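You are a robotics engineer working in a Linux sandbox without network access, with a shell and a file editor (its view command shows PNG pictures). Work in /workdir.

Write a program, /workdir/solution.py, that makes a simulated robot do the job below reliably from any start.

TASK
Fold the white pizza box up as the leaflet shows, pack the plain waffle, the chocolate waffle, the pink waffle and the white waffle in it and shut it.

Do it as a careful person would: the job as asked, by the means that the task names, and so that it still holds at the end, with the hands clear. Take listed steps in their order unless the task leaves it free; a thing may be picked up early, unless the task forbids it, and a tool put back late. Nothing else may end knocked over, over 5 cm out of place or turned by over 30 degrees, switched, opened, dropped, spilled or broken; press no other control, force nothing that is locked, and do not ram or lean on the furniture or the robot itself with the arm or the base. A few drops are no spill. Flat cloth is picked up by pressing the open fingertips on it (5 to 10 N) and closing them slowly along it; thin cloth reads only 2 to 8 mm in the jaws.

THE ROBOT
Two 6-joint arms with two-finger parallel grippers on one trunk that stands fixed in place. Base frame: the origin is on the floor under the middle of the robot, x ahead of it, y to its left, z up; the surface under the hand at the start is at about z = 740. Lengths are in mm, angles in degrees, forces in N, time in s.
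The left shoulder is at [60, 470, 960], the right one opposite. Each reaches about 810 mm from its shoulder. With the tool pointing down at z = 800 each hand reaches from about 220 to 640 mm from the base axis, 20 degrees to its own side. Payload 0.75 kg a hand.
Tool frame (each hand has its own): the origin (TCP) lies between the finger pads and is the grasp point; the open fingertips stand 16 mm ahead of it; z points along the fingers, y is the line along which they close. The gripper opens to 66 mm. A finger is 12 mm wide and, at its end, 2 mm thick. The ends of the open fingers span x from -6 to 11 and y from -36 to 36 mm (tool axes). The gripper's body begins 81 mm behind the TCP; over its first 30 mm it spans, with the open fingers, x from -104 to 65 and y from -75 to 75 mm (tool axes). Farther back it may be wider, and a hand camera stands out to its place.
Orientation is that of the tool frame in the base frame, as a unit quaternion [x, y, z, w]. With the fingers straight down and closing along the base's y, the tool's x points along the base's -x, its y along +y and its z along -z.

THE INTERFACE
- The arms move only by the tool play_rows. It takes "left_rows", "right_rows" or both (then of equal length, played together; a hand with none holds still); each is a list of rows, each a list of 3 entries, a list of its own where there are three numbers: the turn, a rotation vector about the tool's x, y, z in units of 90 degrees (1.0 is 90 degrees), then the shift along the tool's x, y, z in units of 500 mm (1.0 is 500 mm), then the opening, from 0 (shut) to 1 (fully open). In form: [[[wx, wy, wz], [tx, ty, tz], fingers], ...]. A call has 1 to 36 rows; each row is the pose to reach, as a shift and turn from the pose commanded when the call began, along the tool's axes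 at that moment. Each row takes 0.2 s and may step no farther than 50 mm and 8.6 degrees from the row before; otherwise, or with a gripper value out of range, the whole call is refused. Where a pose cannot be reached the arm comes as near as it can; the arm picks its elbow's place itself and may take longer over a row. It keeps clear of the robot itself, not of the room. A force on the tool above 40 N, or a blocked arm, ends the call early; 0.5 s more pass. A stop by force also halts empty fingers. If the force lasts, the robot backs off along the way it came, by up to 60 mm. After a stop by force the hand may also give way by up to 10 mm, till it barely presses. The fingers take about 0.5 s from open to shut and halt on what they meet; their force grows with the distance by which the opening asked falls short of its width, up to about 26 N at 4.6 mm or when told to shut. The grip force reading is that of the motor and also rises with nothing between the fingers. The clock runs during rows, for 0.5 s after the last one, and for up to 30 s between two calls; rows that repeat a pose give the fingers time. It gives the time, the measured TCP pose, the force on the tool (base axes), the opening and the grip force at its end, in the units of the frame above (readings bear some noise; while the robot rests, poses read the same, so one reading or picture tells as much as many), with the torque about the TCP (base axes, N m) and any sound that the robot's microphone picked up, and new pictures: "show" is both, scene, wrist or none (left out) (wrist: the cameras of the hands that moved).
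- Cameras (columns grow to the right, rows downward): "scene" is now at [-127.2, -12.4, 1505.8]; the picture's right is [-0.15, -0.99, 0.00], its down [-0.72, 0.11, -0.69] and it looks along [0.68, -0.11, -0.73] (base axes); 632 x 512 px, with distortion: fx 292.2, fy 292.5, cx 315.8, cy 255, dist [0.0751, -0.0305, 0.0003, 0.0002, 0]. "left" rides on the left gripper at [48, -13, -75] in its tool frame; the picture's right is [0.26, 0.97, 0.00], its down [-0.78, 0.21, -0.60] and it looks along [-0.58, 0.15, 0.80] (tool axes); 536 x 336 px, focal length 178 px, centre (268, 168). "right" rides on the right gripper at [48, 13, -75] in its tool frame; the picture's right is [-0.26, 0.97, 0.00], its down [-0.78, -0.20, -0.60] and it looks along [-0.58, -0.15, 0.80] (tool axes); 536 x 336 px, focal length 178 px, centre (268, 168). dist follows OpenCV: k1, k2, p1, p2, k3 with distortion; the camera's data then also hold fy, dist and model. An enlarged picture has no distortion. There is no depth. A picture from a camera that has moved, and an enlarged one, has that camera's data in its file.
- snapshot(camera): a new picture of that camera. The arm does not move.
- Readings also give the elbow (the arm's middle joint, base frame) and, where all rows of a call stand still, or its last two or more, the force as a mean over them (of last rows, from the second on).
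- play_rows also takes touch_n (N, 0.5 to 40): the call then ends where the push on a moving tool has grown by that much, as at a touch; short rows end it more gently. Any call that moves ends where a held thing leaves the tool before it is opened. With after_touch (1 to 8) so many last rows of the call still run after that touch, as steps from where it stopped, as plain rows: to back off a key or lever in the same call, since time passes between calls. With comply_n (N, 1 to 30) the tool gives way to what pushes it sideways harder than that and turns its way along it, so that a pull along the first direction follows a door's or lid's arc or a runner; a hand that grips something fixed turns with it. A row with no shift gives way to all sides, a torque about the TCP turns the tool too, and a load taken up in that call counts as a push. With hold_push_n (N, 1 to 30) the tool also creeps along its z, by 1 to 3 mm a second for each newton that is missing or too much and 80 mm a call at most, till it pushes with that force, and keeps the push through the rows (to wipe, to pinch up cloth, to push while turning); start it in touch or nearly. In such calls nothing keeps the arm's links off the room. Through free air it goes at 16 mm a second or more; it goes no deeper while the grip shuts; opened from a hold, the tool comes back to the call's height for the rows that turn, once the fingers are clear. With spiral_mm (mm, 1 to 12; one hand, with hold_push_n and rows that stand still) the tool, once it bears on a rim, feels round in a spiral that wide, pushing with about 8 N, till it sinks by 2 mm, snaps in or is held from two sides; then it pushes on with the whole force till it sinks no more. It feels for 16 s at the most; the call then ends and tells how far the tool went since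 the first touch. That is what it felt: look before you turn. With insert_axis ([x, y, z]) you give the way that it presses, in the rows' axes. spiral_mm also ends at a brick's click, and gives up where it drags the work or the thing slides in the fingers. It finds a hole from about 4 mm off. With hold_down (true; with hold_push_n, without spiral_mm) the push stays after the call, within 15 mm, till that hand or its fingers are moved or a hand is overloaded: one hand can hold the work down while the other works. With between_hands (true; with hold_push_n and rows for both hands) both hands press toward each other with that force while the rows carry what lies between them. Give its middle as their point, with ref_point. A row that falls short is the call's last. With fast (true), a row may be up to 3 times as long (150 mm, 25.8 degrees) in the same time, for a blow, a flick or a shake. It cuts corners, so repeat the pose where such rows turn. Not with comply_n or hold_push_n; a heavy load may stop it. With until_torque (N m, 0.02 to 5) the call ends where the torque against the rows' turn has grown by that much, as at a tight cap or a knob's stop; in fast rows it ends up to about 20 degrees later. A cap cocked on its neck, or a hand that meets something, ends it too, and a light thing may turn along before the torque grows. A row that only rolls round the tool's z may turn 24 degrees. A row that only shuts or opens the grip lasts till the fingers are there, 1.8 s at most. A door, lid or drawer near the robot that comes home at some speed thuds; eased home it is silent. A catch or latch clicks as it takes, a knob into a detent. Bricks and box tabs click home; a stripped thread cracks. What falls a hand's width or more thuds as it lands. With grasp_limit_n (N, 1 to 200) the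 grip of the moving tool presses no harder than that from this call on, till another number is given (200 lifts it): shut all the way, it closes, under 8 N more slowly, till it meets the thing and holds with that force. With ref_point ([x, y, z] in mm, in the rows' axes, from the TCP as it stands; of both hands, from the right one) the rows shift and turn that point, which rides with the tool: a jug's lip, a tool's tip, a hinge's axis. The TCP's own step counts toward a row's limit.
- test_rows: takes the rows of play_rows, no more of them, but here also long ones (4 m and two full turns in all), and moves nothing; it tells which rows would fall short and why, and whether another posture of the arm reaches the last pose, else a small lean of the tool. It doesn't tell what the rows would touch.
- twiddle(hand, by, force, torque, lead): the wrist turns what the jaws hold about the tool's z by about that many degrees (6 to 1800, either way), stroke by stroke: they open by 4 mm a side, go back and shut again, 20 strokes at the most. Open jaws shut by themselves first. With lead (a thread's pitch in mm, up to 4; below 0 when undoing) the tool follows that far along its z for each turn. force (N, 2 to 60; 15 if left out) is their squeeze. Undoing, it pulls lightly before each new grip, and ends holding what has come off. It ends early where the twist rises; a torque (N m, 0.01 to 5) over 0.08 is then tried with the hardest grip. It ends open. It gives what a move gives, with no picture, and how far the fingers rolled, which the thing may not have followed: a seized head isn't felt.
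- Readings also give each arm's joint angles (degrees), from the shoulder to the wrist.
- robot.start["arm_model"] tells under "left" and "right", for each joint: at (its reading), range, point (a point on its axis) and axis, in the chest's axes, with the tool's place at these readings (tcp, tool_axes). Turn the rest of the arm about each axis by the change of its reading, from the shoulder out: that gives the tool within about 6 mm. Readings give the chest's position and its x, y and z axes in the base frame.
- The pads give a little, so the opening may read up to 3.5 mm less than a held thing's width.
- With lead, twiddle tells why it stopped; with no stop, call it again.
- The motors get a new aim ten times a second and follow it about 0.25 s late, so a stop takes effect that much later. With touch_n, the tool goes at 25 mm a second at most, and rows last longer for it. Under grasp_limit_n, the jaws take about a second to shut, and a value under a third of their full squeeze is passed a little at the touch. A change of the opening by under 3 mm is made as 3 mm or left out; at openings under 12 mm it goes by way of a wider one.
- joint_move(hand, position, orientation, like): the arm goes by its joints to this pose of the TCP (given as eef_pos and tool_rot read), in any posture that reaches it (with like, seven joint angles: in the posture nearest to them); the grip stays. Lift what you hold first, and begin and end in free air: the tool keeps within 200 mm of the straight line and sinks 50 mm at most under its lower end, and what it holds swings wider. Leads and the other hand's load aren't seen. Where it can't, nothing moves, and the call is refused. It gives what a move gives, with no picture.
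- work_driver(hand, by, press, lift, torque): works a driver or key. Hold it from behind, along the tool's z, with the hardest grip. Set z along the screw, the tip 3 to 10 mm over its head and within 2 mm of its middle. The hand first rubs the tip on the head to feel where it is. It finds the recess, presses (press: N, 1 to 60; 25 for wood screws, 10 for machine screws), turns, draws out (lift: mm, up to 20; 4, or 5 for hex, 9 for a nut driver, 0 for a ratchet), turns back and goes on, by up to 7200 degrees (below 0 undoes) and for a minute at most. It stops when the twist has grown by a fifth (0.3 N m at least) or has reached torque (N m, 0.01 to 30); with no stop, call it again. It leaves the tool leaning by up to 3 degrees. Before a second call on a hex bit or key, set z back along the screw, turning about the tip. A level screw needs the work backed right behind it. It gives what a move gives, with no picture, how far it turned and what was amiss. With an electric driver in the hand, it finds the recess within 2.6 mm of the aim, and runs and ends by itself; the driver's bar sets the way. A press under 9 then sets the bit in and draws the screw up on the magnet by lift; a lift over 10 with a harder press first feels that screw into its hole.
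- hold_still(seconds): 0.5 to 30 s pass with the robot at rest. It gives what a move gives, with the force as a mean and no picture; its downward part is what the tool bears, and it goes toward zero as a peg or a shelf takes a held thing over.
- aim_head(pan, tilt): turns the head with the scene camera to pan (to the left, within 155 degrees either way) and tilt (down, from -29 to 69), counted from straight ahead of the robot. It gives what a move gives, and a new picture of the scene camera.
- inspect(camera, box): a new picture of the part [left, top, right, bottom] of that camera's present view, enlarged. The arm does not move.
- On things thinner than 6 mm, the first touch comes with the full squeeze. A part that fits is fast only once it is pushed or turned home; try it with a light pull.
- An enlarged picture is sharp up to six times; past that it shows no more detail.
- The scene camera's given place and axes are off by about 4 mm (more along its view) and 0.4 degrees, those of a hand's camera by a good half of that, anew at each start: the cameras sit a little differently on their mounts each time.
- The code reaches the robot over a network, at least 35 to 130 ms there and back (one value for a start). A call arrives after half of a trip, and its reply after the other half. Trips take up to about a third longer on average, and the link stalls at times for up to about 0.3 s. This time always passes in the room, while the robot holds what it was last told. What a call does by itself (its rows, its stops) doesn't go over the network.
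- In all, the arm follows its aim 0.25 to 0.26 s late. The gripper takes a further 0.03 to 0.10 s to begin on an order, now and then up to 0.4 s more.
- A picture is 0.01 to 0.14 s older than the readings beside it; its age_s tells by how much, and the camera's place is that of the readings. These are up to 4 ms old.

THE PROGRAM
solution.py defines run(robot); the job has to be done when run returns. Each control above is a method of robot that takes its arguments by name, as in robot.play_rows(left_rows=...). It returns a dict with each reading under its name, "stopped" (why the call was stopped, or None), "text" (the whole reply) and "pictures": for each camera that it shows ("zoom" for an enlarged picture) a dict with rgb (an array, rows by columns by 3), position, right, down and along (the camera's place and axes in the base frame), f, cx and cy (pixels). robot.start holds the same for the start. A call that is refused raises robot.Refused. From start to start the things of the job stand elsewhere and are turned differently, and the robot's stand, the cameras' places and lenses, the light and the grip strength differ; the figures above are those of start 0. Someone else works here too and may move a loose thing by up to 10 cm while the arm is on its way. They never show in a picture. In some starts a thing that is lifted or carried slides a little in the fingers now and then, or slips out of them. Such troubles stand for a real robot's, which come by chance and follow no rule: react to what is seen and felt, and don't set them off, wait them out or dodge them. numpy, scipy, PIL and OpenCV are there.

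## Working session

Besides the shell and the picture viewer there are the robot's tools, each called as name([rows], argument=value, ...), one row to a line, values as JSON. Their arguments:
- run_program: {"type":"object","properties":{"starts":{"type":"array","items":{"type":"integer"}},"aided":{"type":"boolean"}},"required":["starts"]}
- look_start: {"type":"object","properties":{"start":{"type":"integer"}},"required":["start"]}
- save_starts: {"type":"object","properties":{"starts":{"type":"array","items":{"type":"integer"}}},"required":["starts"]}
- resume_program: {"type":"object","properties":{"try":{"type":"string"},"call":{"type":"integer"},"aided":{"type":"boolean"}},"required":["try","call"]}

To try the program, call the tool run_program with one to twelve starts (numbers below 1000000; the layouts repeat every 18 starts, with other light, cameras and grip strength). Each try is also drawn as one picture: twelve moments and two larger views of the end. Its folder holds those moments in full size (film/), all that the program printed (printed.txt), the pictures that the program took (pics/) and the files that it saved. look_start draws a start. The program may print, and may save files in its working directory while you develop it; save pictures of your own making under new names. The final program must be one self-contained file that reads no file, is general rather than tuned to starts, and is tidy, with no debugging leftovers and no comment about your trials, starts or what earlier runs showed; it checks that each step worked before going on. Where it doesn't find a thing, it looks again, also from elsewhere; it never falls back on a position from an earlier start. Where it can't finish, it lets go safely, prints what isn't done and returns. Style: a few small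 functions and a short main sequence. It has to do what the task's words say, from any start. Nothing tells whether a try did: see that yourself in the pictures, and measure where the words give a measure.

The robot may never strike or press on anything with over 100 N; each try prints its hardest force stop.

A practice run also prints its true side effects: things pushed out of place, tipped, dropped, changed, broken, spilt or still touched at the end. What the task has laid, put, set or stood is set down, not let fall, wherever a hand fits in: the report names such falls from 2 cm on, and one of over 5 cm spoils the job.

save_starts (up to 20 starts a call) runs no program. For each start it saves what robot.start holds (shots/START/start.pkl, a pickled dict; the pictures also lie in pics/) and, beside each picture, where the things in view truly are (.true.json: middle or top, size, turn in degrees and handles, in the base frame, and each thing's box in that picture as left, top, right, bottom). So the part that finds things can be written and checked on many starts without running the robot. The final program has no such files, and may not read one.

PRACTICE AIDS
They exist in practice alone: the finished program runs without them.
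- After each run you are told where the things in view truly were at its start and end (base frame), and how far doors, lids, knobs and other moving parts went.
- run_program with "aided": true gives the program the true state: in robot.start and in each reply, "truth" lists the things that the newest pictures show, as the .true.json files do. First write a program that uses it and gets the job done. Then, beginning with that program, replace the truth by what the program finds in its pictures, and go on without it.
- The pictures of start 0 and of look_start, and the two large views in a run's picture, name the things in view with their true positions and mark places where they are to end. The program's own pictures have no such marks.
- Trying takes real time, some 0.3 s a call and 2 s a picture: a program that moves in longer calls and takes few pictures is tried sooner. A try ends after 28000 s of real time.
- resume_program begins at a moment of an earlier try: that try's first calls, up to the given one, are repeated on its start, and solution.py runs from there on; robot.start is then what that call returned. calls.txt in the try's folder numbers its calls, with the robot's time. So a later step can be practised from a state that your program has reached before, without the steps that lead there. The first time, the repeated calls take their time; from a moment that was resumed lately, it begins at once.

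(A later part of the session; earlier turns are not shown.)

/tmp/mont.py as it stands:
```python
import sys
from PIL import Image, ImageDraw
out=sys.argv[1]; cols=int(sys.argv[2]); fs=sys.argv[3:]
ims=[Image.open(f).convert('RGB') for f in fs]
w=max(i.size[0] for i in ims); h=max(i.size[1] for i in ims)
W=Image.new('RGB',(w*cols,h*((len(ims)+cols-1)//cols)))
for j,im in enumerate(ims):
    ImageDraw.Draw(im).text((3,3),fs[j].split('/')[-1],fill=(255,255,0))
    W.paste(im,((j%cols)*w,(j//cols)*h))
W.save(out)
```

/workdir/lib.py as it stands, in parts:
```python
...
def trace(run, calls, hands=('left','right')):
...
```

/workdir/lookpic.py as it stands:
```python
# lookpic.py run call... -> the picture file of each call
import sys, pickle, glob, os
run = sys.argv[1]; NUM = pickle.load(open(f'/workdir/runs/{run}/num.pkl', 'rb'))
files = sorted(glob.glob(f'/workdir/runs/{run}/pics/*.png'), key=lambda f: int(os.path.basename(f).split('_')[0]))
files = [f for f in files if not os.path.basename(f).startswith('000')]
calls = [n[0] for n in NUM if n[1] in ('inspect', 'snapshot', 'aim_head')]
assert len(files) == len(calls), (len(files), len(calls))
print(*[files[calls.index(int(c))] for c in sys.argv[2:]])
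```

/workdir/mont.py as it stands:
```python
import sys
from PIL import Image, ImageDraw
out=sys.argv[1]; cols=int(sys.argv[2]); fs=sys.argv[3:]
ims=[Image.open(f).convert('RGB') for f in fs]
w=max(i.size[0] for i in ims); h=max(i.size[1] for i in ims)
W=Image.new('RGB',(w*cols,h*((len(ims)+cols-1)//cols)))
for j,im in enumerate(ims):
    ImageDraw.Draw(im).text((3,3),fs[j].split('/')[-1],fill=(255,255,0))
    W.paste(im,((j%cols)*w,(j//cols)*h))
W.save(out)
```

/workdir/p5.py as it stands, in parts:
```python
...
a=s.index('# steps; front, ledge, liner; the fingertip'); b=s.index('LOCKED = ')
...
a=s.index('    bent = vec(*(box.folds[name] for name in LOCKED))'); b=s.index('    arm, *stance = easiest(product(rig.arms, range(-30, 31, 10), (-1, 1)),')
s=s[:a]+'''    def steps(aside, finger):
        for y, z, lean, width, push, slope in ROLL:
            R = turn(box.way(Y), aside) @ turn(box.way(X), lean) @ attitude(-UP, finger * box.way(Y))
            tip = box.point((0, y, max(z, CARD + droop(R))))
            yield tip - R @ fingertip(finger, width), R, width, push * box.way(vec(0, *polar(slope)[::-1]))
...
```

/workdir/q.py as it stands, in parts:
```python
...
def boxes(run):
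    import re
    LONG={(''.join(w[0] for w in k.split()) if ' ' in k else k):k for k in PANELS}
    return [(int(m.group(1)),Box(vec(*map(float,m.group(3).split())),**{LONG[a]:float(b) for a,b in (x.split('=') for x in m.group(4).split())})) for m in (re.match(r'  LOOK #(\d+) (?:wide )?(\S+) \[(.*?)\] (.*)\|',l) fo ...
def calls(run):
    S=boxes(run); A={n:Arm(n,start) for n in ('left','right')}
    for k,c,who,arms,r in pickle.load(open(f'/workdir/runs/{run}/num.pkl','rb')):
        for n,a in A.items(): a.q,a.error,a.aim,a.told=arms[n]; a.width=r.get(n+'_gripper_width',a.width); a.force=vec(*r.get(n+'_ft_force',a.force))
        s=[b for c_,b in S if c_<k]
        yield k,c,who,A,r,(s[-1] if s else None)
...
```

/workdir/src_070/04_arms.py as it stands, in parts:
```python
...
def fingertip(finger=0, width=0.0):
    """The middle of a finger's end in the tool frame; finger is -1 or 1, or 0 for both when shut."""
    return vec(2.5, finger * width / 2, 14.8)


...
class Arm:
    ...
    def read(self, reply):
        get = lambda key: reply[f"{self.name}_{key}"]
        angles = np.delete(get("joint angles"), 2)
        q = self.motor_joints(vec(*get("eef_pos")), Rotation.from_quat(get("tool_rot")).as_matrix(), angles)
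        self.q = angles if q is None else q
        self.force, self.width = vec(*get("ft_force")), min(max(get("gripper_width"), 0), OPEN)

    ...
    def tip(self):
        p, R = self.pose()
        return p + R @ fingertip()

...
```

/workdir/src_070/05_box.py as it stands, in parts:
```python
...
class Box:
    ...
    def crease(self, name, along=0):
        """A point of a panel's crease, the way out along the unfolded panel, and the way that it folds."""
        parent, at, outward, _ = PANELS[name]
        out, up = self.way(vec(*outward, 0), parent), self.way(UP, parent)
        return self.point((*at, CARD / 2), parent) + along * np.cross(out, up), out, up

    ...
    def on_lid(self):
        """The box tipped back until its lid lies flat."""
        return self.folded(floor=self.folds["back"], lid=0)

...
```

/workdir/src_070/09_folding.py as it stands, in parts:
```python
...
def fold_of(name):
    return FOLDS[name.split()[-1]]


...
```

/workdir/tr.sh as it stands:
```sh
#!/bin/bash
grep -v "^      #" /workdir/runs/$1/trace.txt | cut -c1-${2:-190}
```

```bash
cd /workdir && cat sw2.py; python3 sw2.py $(ls runs | grep ^070_) 2>&1 | cut -c1-230
```

```text
# sw2.py runs... : start of each non-ear sweep
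import sys,re
from q import *
for run in sys.argv[1:]:
    T=open(f'runs/{run}/trace.txt').read().split('\n'); goal={}; g=''
    for l in T:
        m=re.match(r'STAGE \S+ call \d+ t=\d+ fold the (.*)',l)
        if m: g=m[1]
        m=re.match(r'      #(\d+)',l)
        if m: goal[int(m[1])]=g
    B=boxes(run); cur=None; prev={}
    for k,c,who,A,r,b in calls(run):
        if who[:2]==['sweep','act'] and c=='play_rows' and cur is None and 'ear' not in goal[k] and last[0]=='come_down':
            arm=min(A,key=lambda a:np.linalg.norm(A[a].aim[3])); name=goal[k]; cr,out,up=b.on_lid().crease(name)
            R=A[arm].aim[1]; after=[x for c_,x in B if c_>k][0].folds[name]
            cur=f"{run[9:]} {k} {name:10} {b.folds[name]:2.0f}>{after:3.0f} {arm[0]} x{out[0]:+.0f} lean{np.degrees(np.arctan2(-R[:,2]@out,-R[2,2])):3.0f} cl{abs(R[:,1]@out):.1f} "; n=0
        if cur and c=='play_rows':
            t=A[arm].tip()-cr; a=A[arm].aim[0]+A[arm].aim[1]@fingertip()-cr
            cur+=f" {np.hypot(t@out,t@up):.0f}/{np.hypot(a@out,a@up):.0f}@{np.degrees(np.arctan2(t@up,t@out)):.0f}"; n+=1
            if n==4: print(cur, 'MISS' if after<fold_of(name).enough else ''); cur=None
        last=who
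52 82 right side 20> 89 l x-1 lean  0 cl0.0  57/53@-0 51/46@25 47/45@47 44/44@76 
52 191 left side  28> 87 l x+1 lean 10 cl1.0  50/53@10 49/46@29 45/45@47 41/44@75 
52 784 right wing 19>100 l x-1 lean 11 cl0.1  47/45@2 45/37@22 43/37@40 38/36@86 
52 820 left wing  21>100 r x+1 lean -1 cl1.0  45/45@14 43/37@30 42/36@54 39/36@78 
52 845 flap       25> 70 r x+0 lean 11 cl0.0  43/44@1 36/36@23 35/36@49 37/35@78 
53 82 right side 25> 89 r x-1 lean 11 cl1.0  51/53@2 47/46@26 47/45@46 47/44@74 
53 143 left side  19> 19 l x+1 lean 14 cl1.0  50/53@8 49/46@28 52/45@48 39/44@90 MISS
53 178 left side  20> 88 l x+1 lean 11 cl1.0  53/53@12 48/46@27 44/45@48 42/44@73 
53 524 right wing 15> 11 l x-1 lean 11 cl0.1  45/45@5 35/37@34 34/37@62 35/36@85 MISS
53 572 right wing  8>  8 l x-1 lean  4 cl0.3  78/72@178 89/79@167 103/85@163 120/97@163 MISS
54 82 right side 21> 88 r x-1 lean  1 cl0.0  57/53@1 50/46@20 49/45@44 46/44@77 
54 154 left side  19> 93 l x+1 lean 11 cl1.0  52/53@10 51/46@29 51/45@47 49/44@72 
54 482 right wing 19> 96 r x-1 lean 11 cl0.0  46/45@1 42/37@24 38/37@48 36/36@83 
54 518 left wing  24> 99 r x+1 lean -0 cl1.0  43/45@12 40/37@31 41/36@48 40/36@71 
54 543 flap       19> 71 r x-0 lean 11 cl0.0  44/44@-1 40/36@23 37/36@51 35/35@80 
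55 84 right side 16> 89 l x+1 lean 19 cl0.9  50/53@4 49/46@24 48/45@45 46/44@71 
55 145 left side  25> 90 r x-1 lean  0 cl0.0  58/53@1 51/46@22 44/45@48 43/44@75 
56 82 right side 27> 87 l x-1 lean 11 cl1.0  51/53@3 46/46@27 45/45@48 44/44@77 
56 154 left side  21> 89 l x+1 lean 11 cl1.0  52/53@11 50/46@27 47/45@50 45/44@72 
56 463 right wing 20> 49 r x-1 lean 11 cl0.0  45/45@1 42/37@21 37/37@48 37/36@81 MISS
56 499 right wing 55> 99 r x-1 lean 11 cl0.0  37/45@2 35/37@30 35/36@58 35/36@82 
56 535 left wing  15> 16 r x+1 lean -0 cl1.0  44/45@16 42/37@35 30/37@55 30/36@84 MISS
56 573 left wing  29> 99 r x+1 lean 12 cl1.0  40/45@6 38/37@26 39/36@50 37/36@74 
56 598 flap       20> 73 r x-0 lean 11 cl0.0  45/44@-1 41/36@19 35/36@52 35/35@81 
57 82 right side 24> 88 l x-1 lean  9 cl0.0  53/53@2 48/46@25 44/45@49 44/44@76 
57 168 left side  22> 89 l x+1 lean 11 cl1.0  52/53@10 48/46@26 47/45@49 45/44@72 
57 599 right wing 19> 21 l x-1 lean 11 cl1.0  42/45@4 40/37@24 39/37@41 39/36@104 MISS
57 624 right wing 21> 98 l x-1 lean 11 cl1.0  42/45@3 39/37@23 39/37@43 38/36@79 
57 660 left wing  25>101 r x+1 lean -1 cl1.0  46/45@19 43/37@34 44/37@50 44/36@66 
57 685 flap       18> 61 r x+0 lean 11 cl0.0  45/44@-0 42/36@20 37/36@56 35/35@78 
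58 82 left side  22> 88 l x+1 lean 10 cl1.0  50/53@9 48/46@28 47/45@49 45/44@74 
58 154 right side 27> 87 r x-1 lean  0 cl1.0  55/53@3 48/46@27 46/45@47 44/44@75 
58 718 right wing 21> 95 r x-1 lean 11 cl0.0  45/45@1 41/37@23 37/37@49 36/36@79 
58 754 left wing  27> 99 r x+1 lean -0 cl1.0  44/45@14 41/37@31 40/37@52 38/36@74 
58 779 flap       19> 70 r x+0 lean 11 cl0.0  44/44@0 39/36@22 35/36@50 36/35@77 
59 82 right side 25> 89 l x-1 lean 11 cl0.0  54/53@0 47/46@23 45/45@50 44/44@76 
59 206 left side  25> 87 l x+1 lean 12 cl1.0  49/53@5 47/46@27 46/45@49 45/44@73 
59 565 right wing 23> 99 l x-1 lean 11 cl0.1  47/45@1 44/37@21 42/37@40 37/36@81 
59 601 left wing  24> 99 r x+1 lean 11 cl1.0  41/45@9 39/37@27 37/37@48 34/36@75 
59 626 flap       25> 71 r x+0 lean 11 cl0.0  44/44@-1 37/36@23 34/36@49 35/35@77 
60 84 right side 20> 89 l x-1 lean 10 cl1.0  52/53@0 47/46@25 45/45@50 44/44@78 
60 156 left side  22> 89 l x+1 lean 11 cl1.0  51/53@9 49/46@28 49/45@50 48/44@71 
60 514 right wing 20> 98 l x-1 lean 11 cl1.0  43/45@1 40/37@23 38/37@44 38/36@76 
60 550 left wing  16>100 r x+1 lean 11 cl1.0  45/45@14 43/37@29 40/37@53 35/36@77 
60 575 flap       21> 58 r x+0 lean 11 cl0.0  44/44@1 39/36@22 34/36@49 35/35@78 
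62 82 right side 21> 90 l x-1 lean 11 cl0.0  55/53@1 49/46@23 44/45@51 44/44@77 
62 154 left side  20> 89 l x+1 lean 11 cl1.0  52/53@10 50/46@26 48/45@50 46/44@73 
62 520 right wing 27> 98 r x-1 lean 11 cl0.0  45/45@-0 39/37@24 38/37@48 37/36@76 
62 556 left wing  28> 99 r x+1 lean -0 cl1.0  43/45@13 41/37@30 41/36@48 40/36@73 
62 581 flap       20> 71 r x+0 lean 11 cl0.0  43/44@-0 38/36@21 34/36@50 36/35@76 
64 82 left side  22> 87 l x+1 lean 11 cl1.0  49/53@6 48/46@28 48/45@49 47/44@75 
64 143 right side 28> 88 r x-1 lean 11 cl0.0  55/53@0 47/46@25 45/45@47 44/44@72 
64 450 right wing 20> 98 l x-1 lean 11 cl0.1  46/45@3 44/37@22 42/36@40 37/36@86 
64 486 left wing  25> 99 r x+1 lean 11 cl1.0  41/45@9 40/37@30 38/36@50 36/36@76 
64 511 flap       19> 71 r x-0 lean 11 cl0.0  45/44@-1 42/36@19 36/36@58 34/35@80 
68 69 left side  18> 87 l x+1 lean 11 cl1.0  48/53@3 46/46@27 45/45@48 44/44@74 
68 130 right side 24> 88 l x-1 lean 10 cl0.1  55/53@2 48/46@24 45/45@49 44/44@77 
68 460 right wing 15> 39 l x-1 lean  0 cl0.0  47/45@-0 45/37@20 42/37@41 44/36@116 MISS
68 485 right wing 39> 97 l x-1 lean  0 cl0.0  48/44@1 39/37@28 35/36@53 36/36@73 
68 521 left wing  27> 27 r x+1 lean 11 cl1.0  39/45@7 39/37@29 41/36@53 30/36@92 MISS
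68 546 left wing  27> 25 r x+1 lean 11 cl1.0  40/45@5 39/37@29 35/36@59 31/36@85 MISS
68 571 left wing  25> 26 r x+1 lean 11 cl1.0  40/45@7 39/37@29 42/36@49 32/36@96 MISS
68 596 left wing  26> 26 r x+1 lean 11 cl1.0  41/45@6 40/38@28 39/37@50 32/36@94 MISS
```

```bash
cd /workdir && cat > sw3.py <<'E'
# sw3.py runs... : start of each non-ear sweep, tip (out,up) against its aim, and push
import sys,re
from q import *
for run in sys.argv[1:]:
    T=open(f'runs/{run}/trace.txt').read().split('\n'); goal={}; g=''
    for l in T:
        m=re.match(r'STAGE \S+ call \d+ t=\d+ fold the (.*)',l)
        if m: g=m[1]
        m=re.match(r'      #(\d+)',l)
        if m: goal[int(m[1])]=g
    B=boxes(run); cur=None; last=['']; prev=None
    for k,c,who,A,r,b in calls(run):
        if who[:2]==['sweep','act'] and c=='play_rows' and cur is None and 'ear' not in goal[k] and last[0]=='come_down':
            arm=min(A,key=lambda a:np.linalg.norm(A[a].aim[3])); name=goal[k]; cr,out,up=b.on_lid().crease(name)
            R=A[arm].aim[1]; after=([x for c_,x in B if c_>k]+[b])[0].folds[name]
            cur=f"{run[9:]} {k} {name:10} {b.folds[name]:2.0f}>{after:3.0f} {arm[0]} ln{np.degrees(np.arctan2(-R[:,2]@out,-R[2,2])):3.0f} c{abs(R[:,1]@out):.0f} "; n=0
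        if cur and c=='play_rows':
            t=prev[arm]-cr; a=A[arm].aim[0]+A[arm].aim[1]@fingertip()-cr; P=A[arm].aim[3]
            cur+=f" |{t@out:3.0f},{t@up:3.0f} ({a@out:3.0f},{a@up:3.0f}) F{P@out:2.0f},{P@up:2.0f}"; n+=1
            if n==5: print(cur, 'MISS' if after<fold_of(name).enough else ''); cur=None
        last=who; prev={n_:a.tip() for n_,a in A.items()}
E
python3 sw3.py 070_start68 070_start57 070_start56 070_start53 070_start52 070_start60 | cut -c1-230
```

```text
68 69 left side  18> 87 l ln 11 c1  | 50, -1 ( 53,  2) F 0, 0 | 48,  3 ( 45,  4) F 0, 0 | 41, 21 ( 40, 21) F-1, 1 | 30, 33 ( 28, 35) F-2, 1 | 12, 43 ( 11, 42) F-5, 2 
68 130 right side 24> 88 l ln 10 c0  | 55,  4 ( 53,  3) F 0, 0 | 55,  2 ( 45,  4) F 0, 0 | 44, 20 ( 40, 21) F-1, 1 | 29, 34 ( 28, 35) F-3, 2 | 10, 43 ( 11, 42) F-4, 4 
68 460 right wing 15> 39 l ln  0 c0  | 47,  2 ( 45,  2) F 0, 0 | 47, -0 ( 37,  2) F 0, 0 | 42, 15 ( 33, 17) F-1, 2 | 32, 27 ( 22, 28) F-4, 2 |-19, 39 (  9, 34) F-7, 1 MISS
68 485 right wing 39> 97 l ln  0 c0  | 49,  0 ( 44,  2) F 0, 0 | 48,  1 ( 37,  2) F 0, 0 | 35, 19 ( 32, 17) F-1, 2 | 21, 28 ( 22, 28) F-3, 1 | 11, 34 (  9, 34) F-3, 1 
68 521 left wing  27> 27 r ln 11 c1  | 45,  4 ( 44,  4) F 0, 0 | 39,  5 ( 37,  4) F 0, 0 | 34, 19 ( 32, 17) F-1, 2 | 25, 33 ( 22, 28) F-2, 1 | -1, 30 (  9, 34) F-4,-2 MISS
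68 546 left wing  27> 25 r ln 11 c1  | 43,  2 ( 44,  4) F 0, 0 | 40,  3 ( 37,  4) F 0, 0 | 35, 19 ( 32, 17) F-1, 2 | 18, 30 ( 22, 28) F-3, 1 |  3, 31 (  8, 34) F-4,-0 MISS
68 571 left wing  25> 26 r ln 11 c1  | 45,  2 ( 45,  4) F 0, 0 | 39,  5 ( 37,  4) F 0, 0 | 35, 19 ( 32, 17) F-1, 2 | 27, 31 ( 22, 28) F-3, 1 | -3, 32 (  9, 34) F-6,-1 MISS
68 596 left wing  26> 26 r ln 11 c1  | 46,  4 ( 45,  4) F 0, 0 | 41,  4 ( 37,  4) F 0, 0 | 35, 19 ( 33, 17) F-1, 2 | 25, 30 ( 23, 28) F-3, 1 | -2, 32 (  9, 34) F-4,-1 MISS
57 82 right side 24> 88 l ln  9 c0  | 55,  2 ( 53,  3) F 0, 0 | 53,  2 ( 45,  4) F 0, 0 | 43, 20 ( 40, 21) F-1, 1 | 29, 33 ( 28, 35) F-4, 1 | 11, 43 ( 11, 42) F-4, 3 
57 168 left side  22> 89 l ln 11 c1  | 53,  4 ( 53,  4) F 0, 0 | 51,  9 ( 45,  4) F 0, 0 | 43, 21 ( 40, 21) F-1, 1 | 31, 35 ( 28, 35) F-3, 2 | 14, 43 ( 11, 42) F-5, 1 
57 599 right wing 19> 21 l ln 11 c1  | 44,  3 ( 45,  3) F 0, 0 | 42,  3 ( 37,  3) F 0, 0 | 37, 16 ( 32, 17) F-1, 2 | 29, 26 ( 22, 28) F-3, 2 | -9, 38 (  9, 34) F-6, 1 MISS
57 624 right wing 21> 98 l ln 11 c1  | 45,  3 ( 45,  3) F 0, 0 | 41,  2 ( 37,  3) F 0, 0 | 36, 16 ( 33, 17) F-1, 2 | 28, 27 ( 22, 28) F-2, 3 |  7, 37 (  9, 34) F-5, 2 
57 660 left wing  25>101 r ln -1 c1  | 47,  8 ( 45,  5) F 0, 0 | 43, 15 ( 37,  5) F 0, 0 | 36, 24 ( 32, 17) F-1, 2 | 28, 34 ( 22, 28) F-2,-1 | 18, 40 (  9, 34) F-7,-2 
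57 685 flap       18> 61 r ln 11 c0  | 45,  2 ( 44,  2) F 0, 0 | 45, -0 ( 36,  2) F 0, 0 | 40, 14 ( 31, 16) F-1, 2 | 21, 31 ( 22, 27) F-5, 2 |  7, 34 (  8, 33) F-7,-2 
56 82 right side 27> 87 l ln 11 c1  | 52,  2 ( 53,  2) F 0, 0 | 51,  3 ( 45,  4) F 0, 0 | 41, 21 ( 40, 21) F-1, 1 | 30, 34 ( 28, 35) F-2, 1 | 10, 42 ( 11, 42) F-5, 0 
56 154 left side  21> 89 l ln 11 c1  | 53,  5 ( 53,  4) F 0, 0 | 51, 10 ( 46,  4) F 0, 0 | 44, 23 ( 40, 21) F-1, 1 | 30, 36 ( 28, 35) F-4, 2 | 14, 43 ( 11, 42) F-5, 0 
56 463 right wing 20> 49 r ln 11 c0  | 45,  3 ( 45,  2) F 0, 0 | 45,  1 ( 37,  2) F 0, 0 | 39, 15 ( 32, 17) F-1, 2 | 25, 28 ( 22, 28) F-4, 2 |  6, 36 (  9, 34) F-6, 1 MISS
56 499 right wing 55> 99 r ln 11 c0  | 44,  3 ( 45,  2) F 0, 0 | 37,  2 ( 37,  2) F 0, 0 | 30, 18 ( 32, 17) F-1, 2 | 18, 30 ( 22, 28) F-2, 1 |  5, 34 (  9, 34) F-2,-0 
56 535 left wing  15> 16 r ln -0 c1  | 45,  5 ( 45,  4) F 0, 0 | 42, 12 ( 37,  4) F 0, 0 | 35, 24 ( 32, 17) F-1, 2 | 17, 25 ( 22, 28) F-1,-1 |  3, 30 (  9, 34) F-2,-1 MISS
56 573 left wing  29> 99 r ln 12 c1  | 44,  3 ( 44,  4) F 0, 0 | 39,  4 ( 37,  4) F 0, 0 | 34, 17 ( 32, 17) F-1, 2 | 25, 30 ( 22, 28) F-3, 2 | 10, 36 (  9, 34) F-5, 1 
56 598 flap       20> 73 r ln 11 c0  | 45,  2 ( 44,  2) F 0, 0 | 45, -1 ( 36,  2) F 0, 0 | 38, 14 ( 32, 16) F-1, 2 | 22, 28 ( 22, 27) F-5, 3 |  6, 35 (  8, 33) F-6, 3 
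53 82 right side 25> 89 r ln 11 c1  | 53,  3 ( 53,  3) F 0, 0 | 51,  2 ( 45,  4) F 0, 0 | 42, 21 ( 40, 21) F-1, 1 | 33, 34 ( 28, 35) F-2, 1 | 13, 45 ( 11, 42) F-5,-0 
53 143 left side  19> 19 l ln 14 c1  | 52,  4 ( 53,  4) F 0, 0 | 50,  7 ( 45,  4) F 0, 0 | 43, 23 ( 40, 21) F-1, 1 | 35, 38 ( 28, 35) F-3, 1 |  0, 39 ( 11, 42) F-5,-1 MISS
53 178 left side  20> 88 l ln 11 c1  | 54,  6 ( 53,  5) F 0, 0 | 52, 11 ( 45,  5) F 0, 0 | 43, 22 ( 40, 21) F-1, 1 | 30, 33 ( 28, 35) F-3, 1 | 13, 40 ( 11, 42) F-5, 2 
53 524 right wing 15> 11 l ln 11 c0  | 45,  6 ( 45,  3) F 0, 0 | 45,  4 ( 37,  3) F 0, 0 | 29, 20 ( 32, 17) F-1, 2 | 16, 30 ( 22, 28) F-2, 0 |  3, 35 (  9, 34) F-3,-1 MISS
53 572 right wing  8>  8 l ln  4 c0  |-71,  6 (-72,  3) F 0, 0 |-78,  3 (-79,  3) F 0, 0 |-87, 20 (-83, 17) F-1, 2 |-98, 30 (-93, 28) F-2, 1 |-115, 35 (-106, 34) F-2,-2 MISS
52 82 right side 20> 89 l ln  0 c0  | 58, -0 ( 53,  2) F 0, 0 | 57, -0 ( 46,  4) F 0, 0 | 47, 21 ( 40, 21) F-1, 1 | 32, 34 ( 28, 35) F-6,-3 | 11, 43 ( 11, 42) F-7,-3 
52 191 left side  28> 87 l ln 10 c1  | 53,  4 ( 53,  5) F 0, 0 | 49,  8 ( 45,  5) F 0, 0 | 42, 24 ( 40, 21) F-1, 1 | 30, 33 ( 28, 35) F-2,-0 | 11, 40 ( 11, 42) F-5, 0 
52 784 right wing 19>100 l ln 11 c0  | 46,  4 ( 45,  3) F 0, 0 | 47,  2 ( 37,  3) F 0, 0 | 42, 17 ( 32, 17) F-1, 2 | 33, 28 ( 22, 28) F-4, 2 |  3, 38 (  9, 34) F-7, 0 
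52 820 left wing  21>100 r ln -1 c1  | 46,  5 ( 45,  4) F 0, 0 | 43, 11 ( 37,  4) F 0, 0 | 38, 22 ( 32, 17) F-1, 2 | 25, 34 ( 22, 28) F-5, 2 |  8, 38 (  9, 34) F-6,-1 
52 845 flap       25> 70 r ln 11 c0  | 45,  1 ( 44,  2) F 0, 0 | 43,  1 ( 36,  2) F 0, 0 | 33, 14 ( 31, 16) F-1, 2 | 23, 26 ( 22, 27) F-3, 3 |  8, 36 (  8, 33) F-4, 3 
60 84 right side 20> 89 l ln 10 c1  | 54,  1 ( 53,  2) F 0, 0 | 52,  0 ( 46,  4) F 0, 0 | 43, 20 ( 40, 21) F-1, 1 | 29, 34 ( 28, 35) F-3, 2 |  9, 43 ( 11, 42) F-5, 1 
60 156 left side  22> 89 l ln 11 c1  | 53,  4 ( 53,  4) F 0, 0 | 51,  8 ( 45,  4) F 0, 0 | 43, 23 ( 40, 21) F-1, 1 | 31, 37 ( 28, 35) F-3, 1 | 16, 46 ( 11, 42) F-5,-1 
60 514 right wing 20> 98 l ln 11 c1  | 46,  0 ( 45,  3) F 0, 0 | 43,  1 ( 37,  3) F 0, 0 | 37, 15 ( 32, 17) F-1, 2 | 27, 27 ( 22, 28) F-3, 3 |  9, 37 (  9, 34) F-4, 3 
60 550 left wing  16>100 r ln 11 c1  | 45,  4 ( 45,  4) F 0, 0 | 43, 11 ( 37,  4) F 0, 0 | 37, 21 ( 32, 17) F-1, 2 | 24, 32 ( 22, 28) F-5, 2 |  8, 34 (  9, 34) F-5,-1 
60 575 flap       21> 58 r ln 11 c0  | 44,  2 ( 44,  2) F 0, 0 | 44,  1 ( 36,  2) F 0, 0 | 36, 15 ( 31, 16) F-1, 2 | 22, 25 ( 22, 27) F-4, 2 |  7, 35 (  8, 33) F-5, 4 
```

```bash
cd /workdir && cat t2.py; echo ----; cat looks.py; echo ----; cat t4.py; echo; ./tr.sh 070_start62 220 | sed -n '/shut the lid/,$p'; grep -h "retries" runs/0{57,59,68,70}_*/trace.txt | grep -o "pack all waffles x[0-9]*\|shut lid x[0-9]*" | sort | uniq -c
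```

```text
import sys; sys.argv=['x']; exec(open('looks.py').read())
import os
SHUT={"back": 88, "lid": 92, "flap": 88}
def padded(v,n=150):
    v=copy.copy(v)
    for k in ('light','paleness'): setattr(v,k,np.pad(getattr(v,k),n,mode='edge'))
    v.rgb=np.pad(v.rgb,((n,n),(n,n),(0,0)),mode='edge'); v.centre=v.centre+n; v.size=v.size+2*n; return v
for r in sorted(glob.glob('runs/0[56][789]_start*')):
    if os.path.exists(r+'/trace.txt') and 'shut the lid' in open(r+'/trace.txt').read():
        ds=dataset(r[5:]); k=[i for i,d in enumerate(ds) if 'shut' in d['goal']][0]
        prior=ds[k-1]['old'].folded(**LOCKED)
        for d,name in ((ds[k],'shut'),(ds[k-1],'open')):
            s,sh=sighting(Fake(padded(d['view'])),prior.folded(**SHUT),AJAR+[SHUT],16,6)
            print(r[5:],name,round(sh,2),s.pose-prior.pose,folded({k:s.folds[k] for k in ('back','lid','flap')}),end=' | ')
        print()
----
"""Offline replay of sightings: python3 looks.py run..."""
import sys, pickle, re, json, glob, time, numpy as np
from PIL import Image
exec(''.join(open(f).read() for f in sorted(glob.glob('/workdir/src/*.py'))))
np.set_printoptions(precision=1, suppress=True, linewidth=200)
short = lambda k: ''.join(w[0] for w in k.split()) if ' ' in k else k
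LONG = {short(k): k for k in PANELS}
def folded(f): return ' '.join(f"{short(k)}={v:.0f}" for k, v in f.items() if abs(v) > 1.5)
def picture(f):
    j = json.load(open(f[:-3] + 'json')); j['rgb'] = np.array(Image.open(f).convert('RGB')); return j
def dataset(run):
    d = f'/workdir/runs/{run}/'; S = pickle.load(open(sorted(glob.glob(d + 'st*.pkl'))[0], 'rb'))
    NUM = pickle.load(open(d + 'num.pkl', 'rb')); zooms = dict(zip([n[0] for n in NUM if n[1] == 'inspect'], sorted(glob.glob(d + 'pics/*_zoom.png'), key=lambda f: int(f.split('/')[-1][:-9]))))
    scenes = dict(zip([n[0] for n in NUM if n[1] == 'aim_head'], sorted(glob.glob(d + 'pics/*_scene.png'))[1:]))
    goal, out, skip = '', [], False
    for l in open(d + 'trace.txt'):
        m = re.match(r'STAGE \S+ call \d+ t=\d+ (.*)', l)
        if m: goal, skip = m.group(1), False
        m = re.match(r'  LOOK #(\d+) (wide )?(\S+) \[(.*?)\] (.*)\| off (.*)', l)
        if m and not skip:
            k = int(m.group(1)); axes = View(picture(scenes[max(c for c in scenes if c < k)])).axes
            view = View(picture(zooms[k])).nudged((S['rig']['head_error'] @ axes.T).ravel())
            folds = {LONG[a]: float(b) for a, b in (x.split('=') for x in m.group(5).split())}
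            out.append(dict(call=k, goal=goal, view=view, old=Box(vec(*map(float, m.group(4).split())), **folds), share=float(m.group(3)), off=m.group(6), file=zooms[k])); skip = bool(goal)
    return out
def overlay(view, box, name):
    im = np.ascontiguousarray(cv2.resize(view.rgb, None, fx=2, fy=2)); _, _, at, across = outline(view, box)
    for p, c in zip(at, contrast(view, at, across, 2)): cv2.circle(im, (int(2 * p[0] + .5), int(2 * p[1] + .5)), 1, (0, 255, 0) if c > .5 else (255, 0, 0), -1)
    Image.fromarray(im).save(name)
def guesses_for(goal):
    m = re.match(r'get the (.*) off', goal)
    if m: return [{m.group(1): a} for a in range(0, 40, 4)]
    m = re.match(r'fold the (.*)', goal)
    if m: return outcomes(m.group(1))
    return [LOCKED] + LOOSE if 'front wall' in goal else AJAR if 'back wall' in goal else AJAR + [{"back": 88, "lid": 92, "flap": 88}] if 'shut' in goal else ()
class Fake:
    def __init__(s, v): s.v = v
    def zoom(s, *a): return s.v
def replay(run, first=0, quiet=False):
    rng = np.random.default_rng(0); box = None; out = []
    for d in dataset(run)[first:]:
        t = time.process_time(); prior = Box(d['old'].pose + rng.uniform(-1, 1, 3) * (6, 6, 2), **(box or d['old']).folds)
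        box, share = sighting(Fake(d['view']), prior, guesses_for(d['goal']), 16, 6); out.append((d, box))
        diff = {k: v for k, v in box.folds.items() if abs(v - d['old'].folds[k]) > 4}
        if diff or share < .7 or not quiet: print(d['call'], d['goal'][:22], f"{d['share']:.2f}->{share:.2f}", box.pose - d['old'].pose, ' '.join(f"{short(k)}:{d['old'].folds[k]:.0f}>{v:.0f}" for k, v in diff.items()), d['off'].split(']')[-1], f'{time.process_time() - t:.1f}s')
    return out
if __name__ == '__main__' and sys.argv[0].endswith('looks.py'):
    for run in sys.argv[1:]: print('==', run); replay(run, quiet=True)
----
import sys; runs=sys.argv[1:]; sys.argv=['x']; exec(open('looks.py').read())
for run in runs:
    ds=dataset(run); k0=[i for i,d in enumerate(ds) if d['old'].locked()][0]; rng=np.random.default_rng(0); box=ds[k0]["old"].folded(**LOCKED,lid=0); out=[]
    for d in ds[k0+1:]:
        if 'shut' in d['goal'] or 'lock' in d['goal'] or d['share']<.3: continue
        news={k:v for k,v in d['old'].folds.items() if ('wing' in k or k in ('flap','back')) and (abs(v-box.folds[k])>25 or (abs(box.folds[k])<4 and v>8))}
        prior = Box(d['old'].pose + rng.uniform(-1, 1, 3) * (6, 6, 2), **box.folds|news)
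        box, share = sighting(Fake(d['view']), prior, (), 16, 6)
        diff = {k: v for k, v in box.folds.items() if abs(v - d['old'].folds[k]) > 6 and k not in LOCKED}
        out.append(share)
        if diff or share<.7 or np.abs(box.pose - d['old'].pose).max()>2: print('  ',d['call'], d['goal'][:22], f"{d['share']:.2f}->{share:.2f}", box.pose - d['old'].pose, ' '.join(f"{short(k)}:{d['old'].folds[k]:.0f}>{v:.0f}" for k, v in diff.items()), d['off'])
    print(run,np.round(out,2).tolist())

STAGE 1_0 call 697 t=1365 shut the lid
    cost easiest tuck_lid 0 [0, -1]
    cost easiest from_behind 0 [0, -90]
   STOP #723 ['carry', 'tuck_lid'] stopped in row 3 (right hand): the held thing left the tool; the commanded pose is now the measured one
   STOP #724 ['carry', 'tuck_lid'] stopped in row 1 (right hand): the held thing left the tool; the commanded pose is now the measured one
  TROUBLE Slip stopped in row 1 (right hand): the held thing left the tool; the commanded pose is now the measured one @ act>tuck_lid>carry>play>check
  LOOK #735 0.54 [363.4 -49.8 360.5] front=90 ledge=80 liner=100 back=93 lid=92 flap=88 rs=89 rfe=88 rbe=86 rw=103 ls=89 lfe=88 lbe=86 lw=87 | off [ 2.4 35.2 -0.5] 
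  LOOK #736 0.53 [363.3 -49.5 360.5] front=90 ledge=80 liner=100 back=94 lid=92 flap=88 rs=89 rfe=88 rbe=86 rw=103 ls=89 lfe=88 lbe=86 lw=87 | off [ 2.3 35.5 -0.5] 
  LOOK #738 wide 0.48 [365.4 -49.6 360.3] front=90 ledge=80 liner=100 back=93 lid=40 flap=80 rs=89 rfe=88 rbe=86 rw=103 ls=89 lfe=88 lbe=85 lw=97 | off [ 4.4 35.4 -0.7] 
  LOOK #739 0.55 [363.4 -49.5 360.5] front=90 ledge=80 liner=100 back=94 lid=92 flap=88 rs=89 rfe=88 rbe=86 rw=103 ls=89 lfe=88 lbe=86 lw=87 | off [ 2.4 35.5 -0.5] 
  LOOK #741 wide 0.46 [ 368.5 -165.3  363.1] front=90 ledge=80 liner=100 back=73 lid=80 flap=73 rs=89 rfe=88 rbe=71 rw=115 ls=89 lfe=88 lbe=67 lw=90 | off [  7.5 -80.3   2.1] 
  LOOK #742 0.32 [ 367.5 -162.5  362.3] front=90 ledge=80 liner=100 back=77 lid=64 flap=77 rs=89 rfe=88 rbe=73 rw=115 ls=89 lfe=88 lbe=71 lw=80 | off [  6.5 -77.5   1.3] 
  LOOK #744 wide 0.39 [334.2 -94.2 360.5] floor=28 front=90 ledge=80 liner=100 back=56 lid=64 flap=64 rs=89 rfe=88 rbe=85 rw=103 ls=89 lfe=88 lbe=84 lw=101 | off [-26.8  -9.2  -0.5] 
  LOOK #745 0.33 [335.  -97.7 361.1] floor=55 front=90 ledge=80 liner=100 back=77 lid=72 flap=82 rs=89 rfe=88 rbe=85 rw=103 ls=89 lfe=88 lbe=84 lw=105 | off [-26.  -12.7   0.1] 
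END t=1470 calls=745 retries=['get right side off x2', 'get left side off x2', 'fold right front ear x2', 'get liner off table x2', 'get right wing off x2', 'get left wing off x2', 'pack all waffles x4']
      1 pack all waffles x10
     29 pack all waffles x4
      1 pack all waffles x5
      1 shut lid x2
      1 shut lid x4
```

```bash
cd /workdir && python3 mont.py /tmp/m.png 2 $(python3 lookpic.py 070_start62 735 738 741 744); grep -E "^      #(69[7-9]|7[0-3][0-9]) " runs/070_start62/trace.txt | cut -c1-220; grep -l "pack all waffles x10\|pack all waffles x5\|shut lid x" runs/0{57,59,68,70}_*/trace.txt
```

```text
      #697 1365s inspe find_waffles<find_waffles 
      #698 1368s joint come_down<tuck_lid R tip[ 335.8 -194.8  943.4] F[-5. -3.  0.] w57.7 
      #699 1372s play_ come_down<tuck_lid R tip[ 366.2 -141.6  800.6] F[2. 0. 2.] w0.0 
      #700 1373s play_ come_down<tuck_lid R tip[ 367.1 -140.3  793.4] F[-2. -1.  2.] w0.0 
      #701 1374s play_ press<tuck_lid R tip[ 367.8 -140.   793.2] F[1. 2. 4.] w0.0 
      #702 1375s play_ press<tuck_lid R tip[ 367.7 -140.3  793. ] F[4. 6. 8.] w0.0 
      #703 1377s joint come_down<tuck_lid L tip[325.6 283.6 948.1] F[-0.  0.  2.] w32.2 
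      #704 1381s play_ come_down<tuck_lid L tip[361.6 238.4 787.2] F[-3.  0.  2.] w0.0 
      #705 1382s play_ come_down<tuck_lid L tip[364.3 237.8 779.9] F[-3.  0.  4.] w0.0 
      #706 1384s play_ tuck_lid<act L tip[365.4 187.2 779.4] F[-2.  1.  1.] w0.0 
      #707 1386s play_ carry<tuck_lid L tip[365.6 151.1 844.7] F[ 1.  0. -3.] w0.0 
      #708 1388s play_ carry<tuck_lid L tip[366.5  83.7 880.8] F[-4.  4.  2.] w0.0 
      #709 1390s play_ carry<tuck_lid L tip[367.2  43.2 863.4] F[-2.  5.  2.] w0.0 
      #710 1392s play_ carry<tuck_lid L tip[367.9  11.4 849.5] F[-3.  4.  2.] w0.0 
      #711 1393s play_ carry<tuck_lid L tip[373.9 -18.  840.2] F[-3.  8.  3.] w0.0 
      #712 1394s play_ carry<tuck_lid L tip[371.3 -34.8 828.9] F[-1.  7.  5.] w0.0 
      #713 1396s play_ carry<tuck_lid L tip[370.1 -39.  822.7] F[-4.  9.  6.] w0.0 
      #714 1397s play_ carry<tuck_lid L tip[370.2 -39.  822.6] F[-2.  6.  8.] w0.0 
      #715 1400s play_ tuck_lid<act R tip[ 366.7 -122.2  865.2] F[-4. -3.  2.] w38.0 
      #716 1401s play_ carry<tuck_lid R tip[ 369.2 -118.6  848.5] F[-1. -3.  3.] w38.0 
      #717 1403s play_ carry<tuck_lid R tip[ 368.8 -118.3  848.3] F[ 5.  2. -3.] w38.0 
      #718 1407s play_ tuck_lid<act L tip[367.1  20.7 776.2] F[-4.  3.  3.] w0.0 
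      #719 1408s play_ carry<tuck_lid L tip[366.9  18.1 778.5] F[0. 4. 1.] w0.0 R tip[ 368.1 -112.4  840.8] F[-4. -5.  3.] w38.3 
      #720 1409s play_ carry<tuck_lid L tip[366.2  18.4 779. ] F[-0.  1.  0.] w0.0 R tip[ 367.7 -104.9  838.8] F[-4. -6.  3.] w38.3 
      #721 1410s play_ carry<tuck_lid L tip[367.9  16.9 780.8] F[-0.  3. -4.] w0.0 R tip[ 368.7 -103.2  828.9] F[-1. -4.  4.] w37.1 
      #722 1412s play_ carry<tuck_lid L tip[360.8  16.6 779. ] F[ 5. -4. -5.] w0.0 R tip[ 366.1 -106.7  819.5] F[2. 0. 4.] w37.1 
      #723 1413s play_ carry<tuck_lid L tip[364.8  16.7 780.8] F[ 1. -1. -1.] w0.0 R tip[ 366.1 -109.5  811.9] F[ 1. -1.  1.] w38.0 
      #724 1415s play_ carry<tuck_lid L tip[365.3  17.  778.3] F[ 1. -0.  0.] w0.0 R tip[ 366.4 -109.2  811. ] F[ 1. -1. -0.] w35.7 
      #725 1416s play_ let_go<let_go R tip[ 366.4 -109.2  811. ] F[-0. -1.  0.] w35.7 
      #726 1417s play_ let_go<let_go R tip[ 367.2 -109.   811.5] F[ 2. -1.  1.] w49.9 
      #727 1418s play_ let_go<let_go R tip[ 367.1 -109.   811.6] F[0. 1. 1.] w66.0 
      #728 1419s play_ let_go<let_go R tip[ 364.5 -125.4  835.1] F[ 5.  4. -4.] w66.0 
      #729 1422s play_ rise<let_go R tip[ 343.  -170.2  940.5] F[ 5.  4. -0.] w65.8 
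      #730 1422s play_ let_go<let_go L tip[365.5  17.4 778. ] F[ 0.  0. -0.] w0.0 
      #731 1424s play_ let_go<let_go L tip[363.9  40.4 795. ] F[ 4. -4. -5.] w0.0 
      #732 1427s play_ rise<let_go L tip[346.2  84.  929.6] F[ 3. -4. -3.] w0.0 
      #733 1429s joint park<let_go L tip[292.7 397.6 995.6] F[ 4. -1.  1.] w0.0 
      #734 1430s joint park<let_go R tip[ 293.  -397.7  996.7] F[4. 1. 2.] w65.8 
      #735 1430s inspe sighting<sighting 
      #736 1430s inspe sighting<sighting 
      #737 1436s aim_h look<achieve 
      #738 1436s inspe sighting<sighting 
      #739 1436s inspe sighting<sighting 
runs/057_start16/trace.txt
runs/057_start3/trace.txt
runs/059_start32/trace.txt
runs/068_start36/trace.txt
```

View /tmp/m.png

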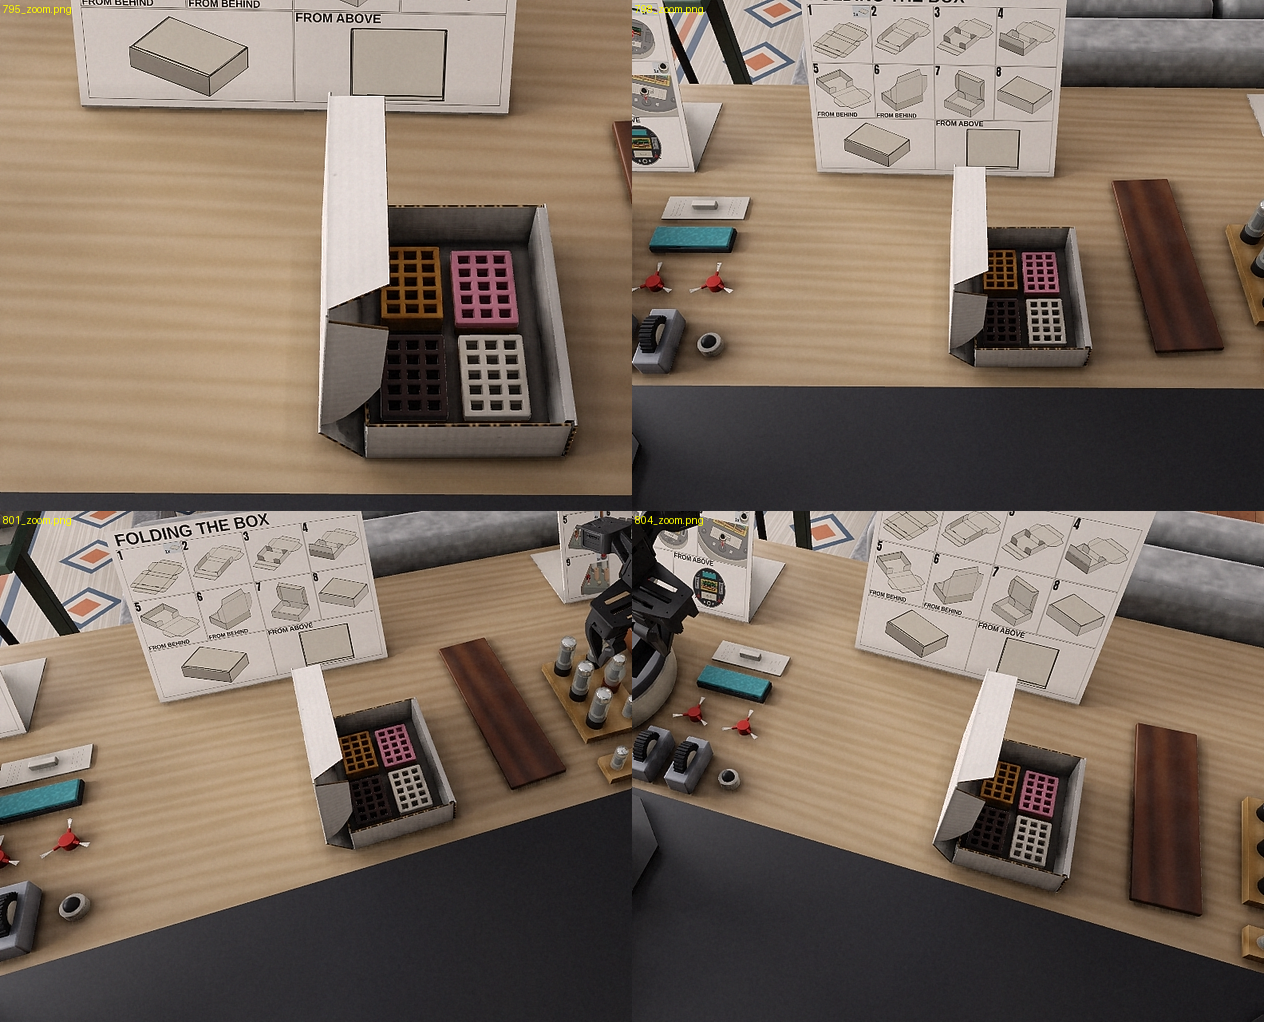

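```bash
cd /workdir && grep -n "STOP\|out of reach\|REFUSED" runs/070_start*/trace.txt | grep -v "left the tool" | cut -c1-250; grep -E "^      #(41[3-9]|42[0-9]|43[0-4]) " runs/070_start59/trace.txt | cut -c1-200;  grep -E "^      #(40[5-9]|41[0-9]|42[0-4]) " runs/070_start55/trace.txt | cut -c1-200
```

```text
runs/070_start52/trace.txt:594:   STOP #505 ['carry', 'roll_over'] stopped in row 3 (left hand): the force on the tool passed its limit at 40 N (the readings are from after the 
runs/070_start55/trace.txt:78:   STOP #68 ['pinch_up', 'act'] stopped in row 11 (left hand): the force on the tool passed its limit at 40 N (the readings are from after the
runs/070_start55/trace.txt:482:   TEXT #417 ['rise', 'click_tabs'] left hand out of reach, approached as far as the arm can: row 4 (row 4: the arm would meet the other arm; short by 21.0 mm and 0.0 degrees)
runs/070_start55/trace.txt:483:  TROUBLE Trouble a pose is out of reach @ act>click_tabs>rise>move>play>check
runs/070_start57/trace.txt:151:   STOP #129 ['pinch_up', 'act'] stopped in row 8 (left hand): the force on the tool passed its limit at 40 N (the readings are from after the 
runs/070_start58/trace.txt:404:   STOP #347 ['carry', 'roll_over'] stopped in row 3 (left hand): the force on the tool passed its limit at 40 N (the readings are from after the 
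runs/070_start58/trace.txt:546:   STOP #465 ['pinch_up', 'act'] stopped in row 1 (left hand): the force on the tool passed its limit at 47 N (the readings are from after the 
runs/070_start59/trace.txt:497:   STOP #425 ['rise', 'click_tabs'] stopped in row 8 (right hand): the force on the tool passed its limit at 40 N (the readings are from after the
runs/070_start60/trace.txt:78:   STOP #68 ['pinch_up', 'act'] stopped in row 11 (left hand): the force on the tool passed its limit at 40 N (the readings are from after the
      #413 787s play_ roll_over<act L tip[437.2 195.5 756. ] F[ 1. -2.  1.] w8.1 
      #414 790s play_ rise<roll_over R tip[404.5  34.5 847.7] F[ 6.  7. -2.] w0.0 
      #415 791s joint click_tabs<act R tip[374.8 -36.5 877.3] F[ 5.  6. -2.] w0.0 
      #416 793s joint come_down<click_tabs R tip[317.8 137.2 908.3] F[-2. -8.  0.] w0.0 
      #417 796s play_ come_down<click_tabs R tip[333.6 194.9 813.9] F[-0. -1.  2.] w0.0 
      #418 797s play_ come_down<click_tabs R tip[333.7 195.6 806.4] F[ -4. -10.   2.] w0.0 
      #419 798s play_ click_tabs<act R tip[333.5 195.1 802.7] F[2. 3. 2.] w0.0 
      #420 800s play_ click_tabs<act R tip[334.1 196.5 800.8] F[-2. -5.  2.] w0.0 
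      #421 801s play_ click_tabs<act R tip[334.2 195.  794.6] F[ 0.  1. 10.] w0.0 
      #422 802s play_ click_tabs<act R tip[334.3 194.9 794.4] F[ 1.  2. 15.] w0.0 
      #423 803s play_ click_tabs<act L tip[439.4 199.8 755.7] F[ 2. -1. -0.] w11.2 
      #424 805s play_ click_tabs<act R tip[334.  194.9 805.3] F[ 0.  3. -4.] w0.0 
      #425 807s play_ rise<click_tabs R tip[328.9 183.3 813.4] F[-1. -8. -0.] w0.0 
      #426 808s play_ let_go<let_go L tip[439.6 200.  756.3] F[-1.  1. -0.] w11.2 
      #427 809s play_ let_go<let_go L tip[439.8 200.2 756.2] F[-0.  1.  0.] w25.2 
      #428 810s play_ let_go<let_go L tip[440.  199.6 756.2] F[ 1. -1.  0.] w65.8 
      #429 812s play_ let_go<let_go L tip[439.1 200.5 783.4] F[-1.  0. -4.] w65.8 
      #430 814s play_ rise<let_go L tip[407.4 238.  890.2] F[ 5. -4. -1.] w65.8 
      #431 815s play_ let_go<let_go R tip[329.2 184.5 815.3] F[-0.  1.  1.] w0.0 
      #432 816s play_ let_go<let_go R tip[317.3 170.6 835.8] F[ 4. 12. -3.] w0.0 
      #433 819s play_ rise<let_go R tip[305.1 123.2 943. ] F[ 3. 10.  0.] w0.0 
      #434 820s joint park<let_go L tip[293.7 398.4 996.8] F[ 4. -2.  2.] w65.8 
      #405 752s play_ click_tabs<act L tip[305.4 -61.7 803.6] F[-0. -2.  3.] w0.0 
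      #406 753s play_ click_tabs<act L tip[306.8 -58.7 798. ] F[ 1. -1.  1.] w0.0 
      #407 754s play_ click_tabs<act L tip[306.  -57.8 794. ] F[ 0. -3. 12.] w0.0 
      #408 755s play_ click_tabs<act L tip[306.1 -57.7 794. ] F[ 3. -6. 17.] w0.0 
      #409 756s play_ click_tabs<act R tip[414.3 -56.9 758.3] F[-1. -2. -1.] w11.3 
      #410 758s play_ click_tabs<act R tip[414.4 -57.1 758.4] F[1. 2. 0.] w8.2 
      #411 759s play_ click_tabs<act L tip[306.3 -57.6 794.1] F[ 1.  0. 18.] w0.0 
      #412 760s play_ click_tabs<act R tip[414.2 -56.9 758.4] F[ 2.  2. -1.] w11.3 
      #413 761s play_ click_tabs<act R tip[414.3 -57.1 758.5] F[ 0.  2. -1.] w8.2 
      #414 762s play_ click_tabs<act L tip[306.1 -57.  793.1] F[ 3. -6. 24.] w0.0 
      #415 763s play_ click_tabs<act R tip[414.3 -57.1 758.6] F[ 1.  2. -1.] w11.3 
      #416 765s play_ click_tabs<act L tip[306.3 -58.9 804.6] F[ 1. -1. -3.] w0.0 
      #417 766s play_ rise<click_tabs L tip[305.1 -59.  830.1] F[ 1. -3. -4.] w0.0 
      #418 767s play_ let_go<let_go R tip[414.4 -57.  759. ] F[ 1.  2. -2.] w11.3 
      #419 768s play_ let_go<let_go R tip[414.8 -57.2 758.1] F[ 4.  5. -2.] w25.4 
      #420 770s play_ let_go<let_go R tip[414.8 -57.3 758.1] F[ 1.  1. -1.] w65.9 
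      #421 771s play_ let_go<let_go R tip[415.7 -56.3 788.7] F[ 2.  3. -3.] w65.9 
      #422 774s play_ rise<let_go R tip[ 393.4 -100.1  893.1] F[ 6.  7. -1.] w65.9 
      #423 774s play_ let_go<let_go L tip[306.1 -59.7 834. ] F[ 2. -5. -3.] w0.0 
      #424 776s play_ let_go<let_go L tip[298.4 -61.  871.7] F[-0. -1. -4.] w0.0 
```

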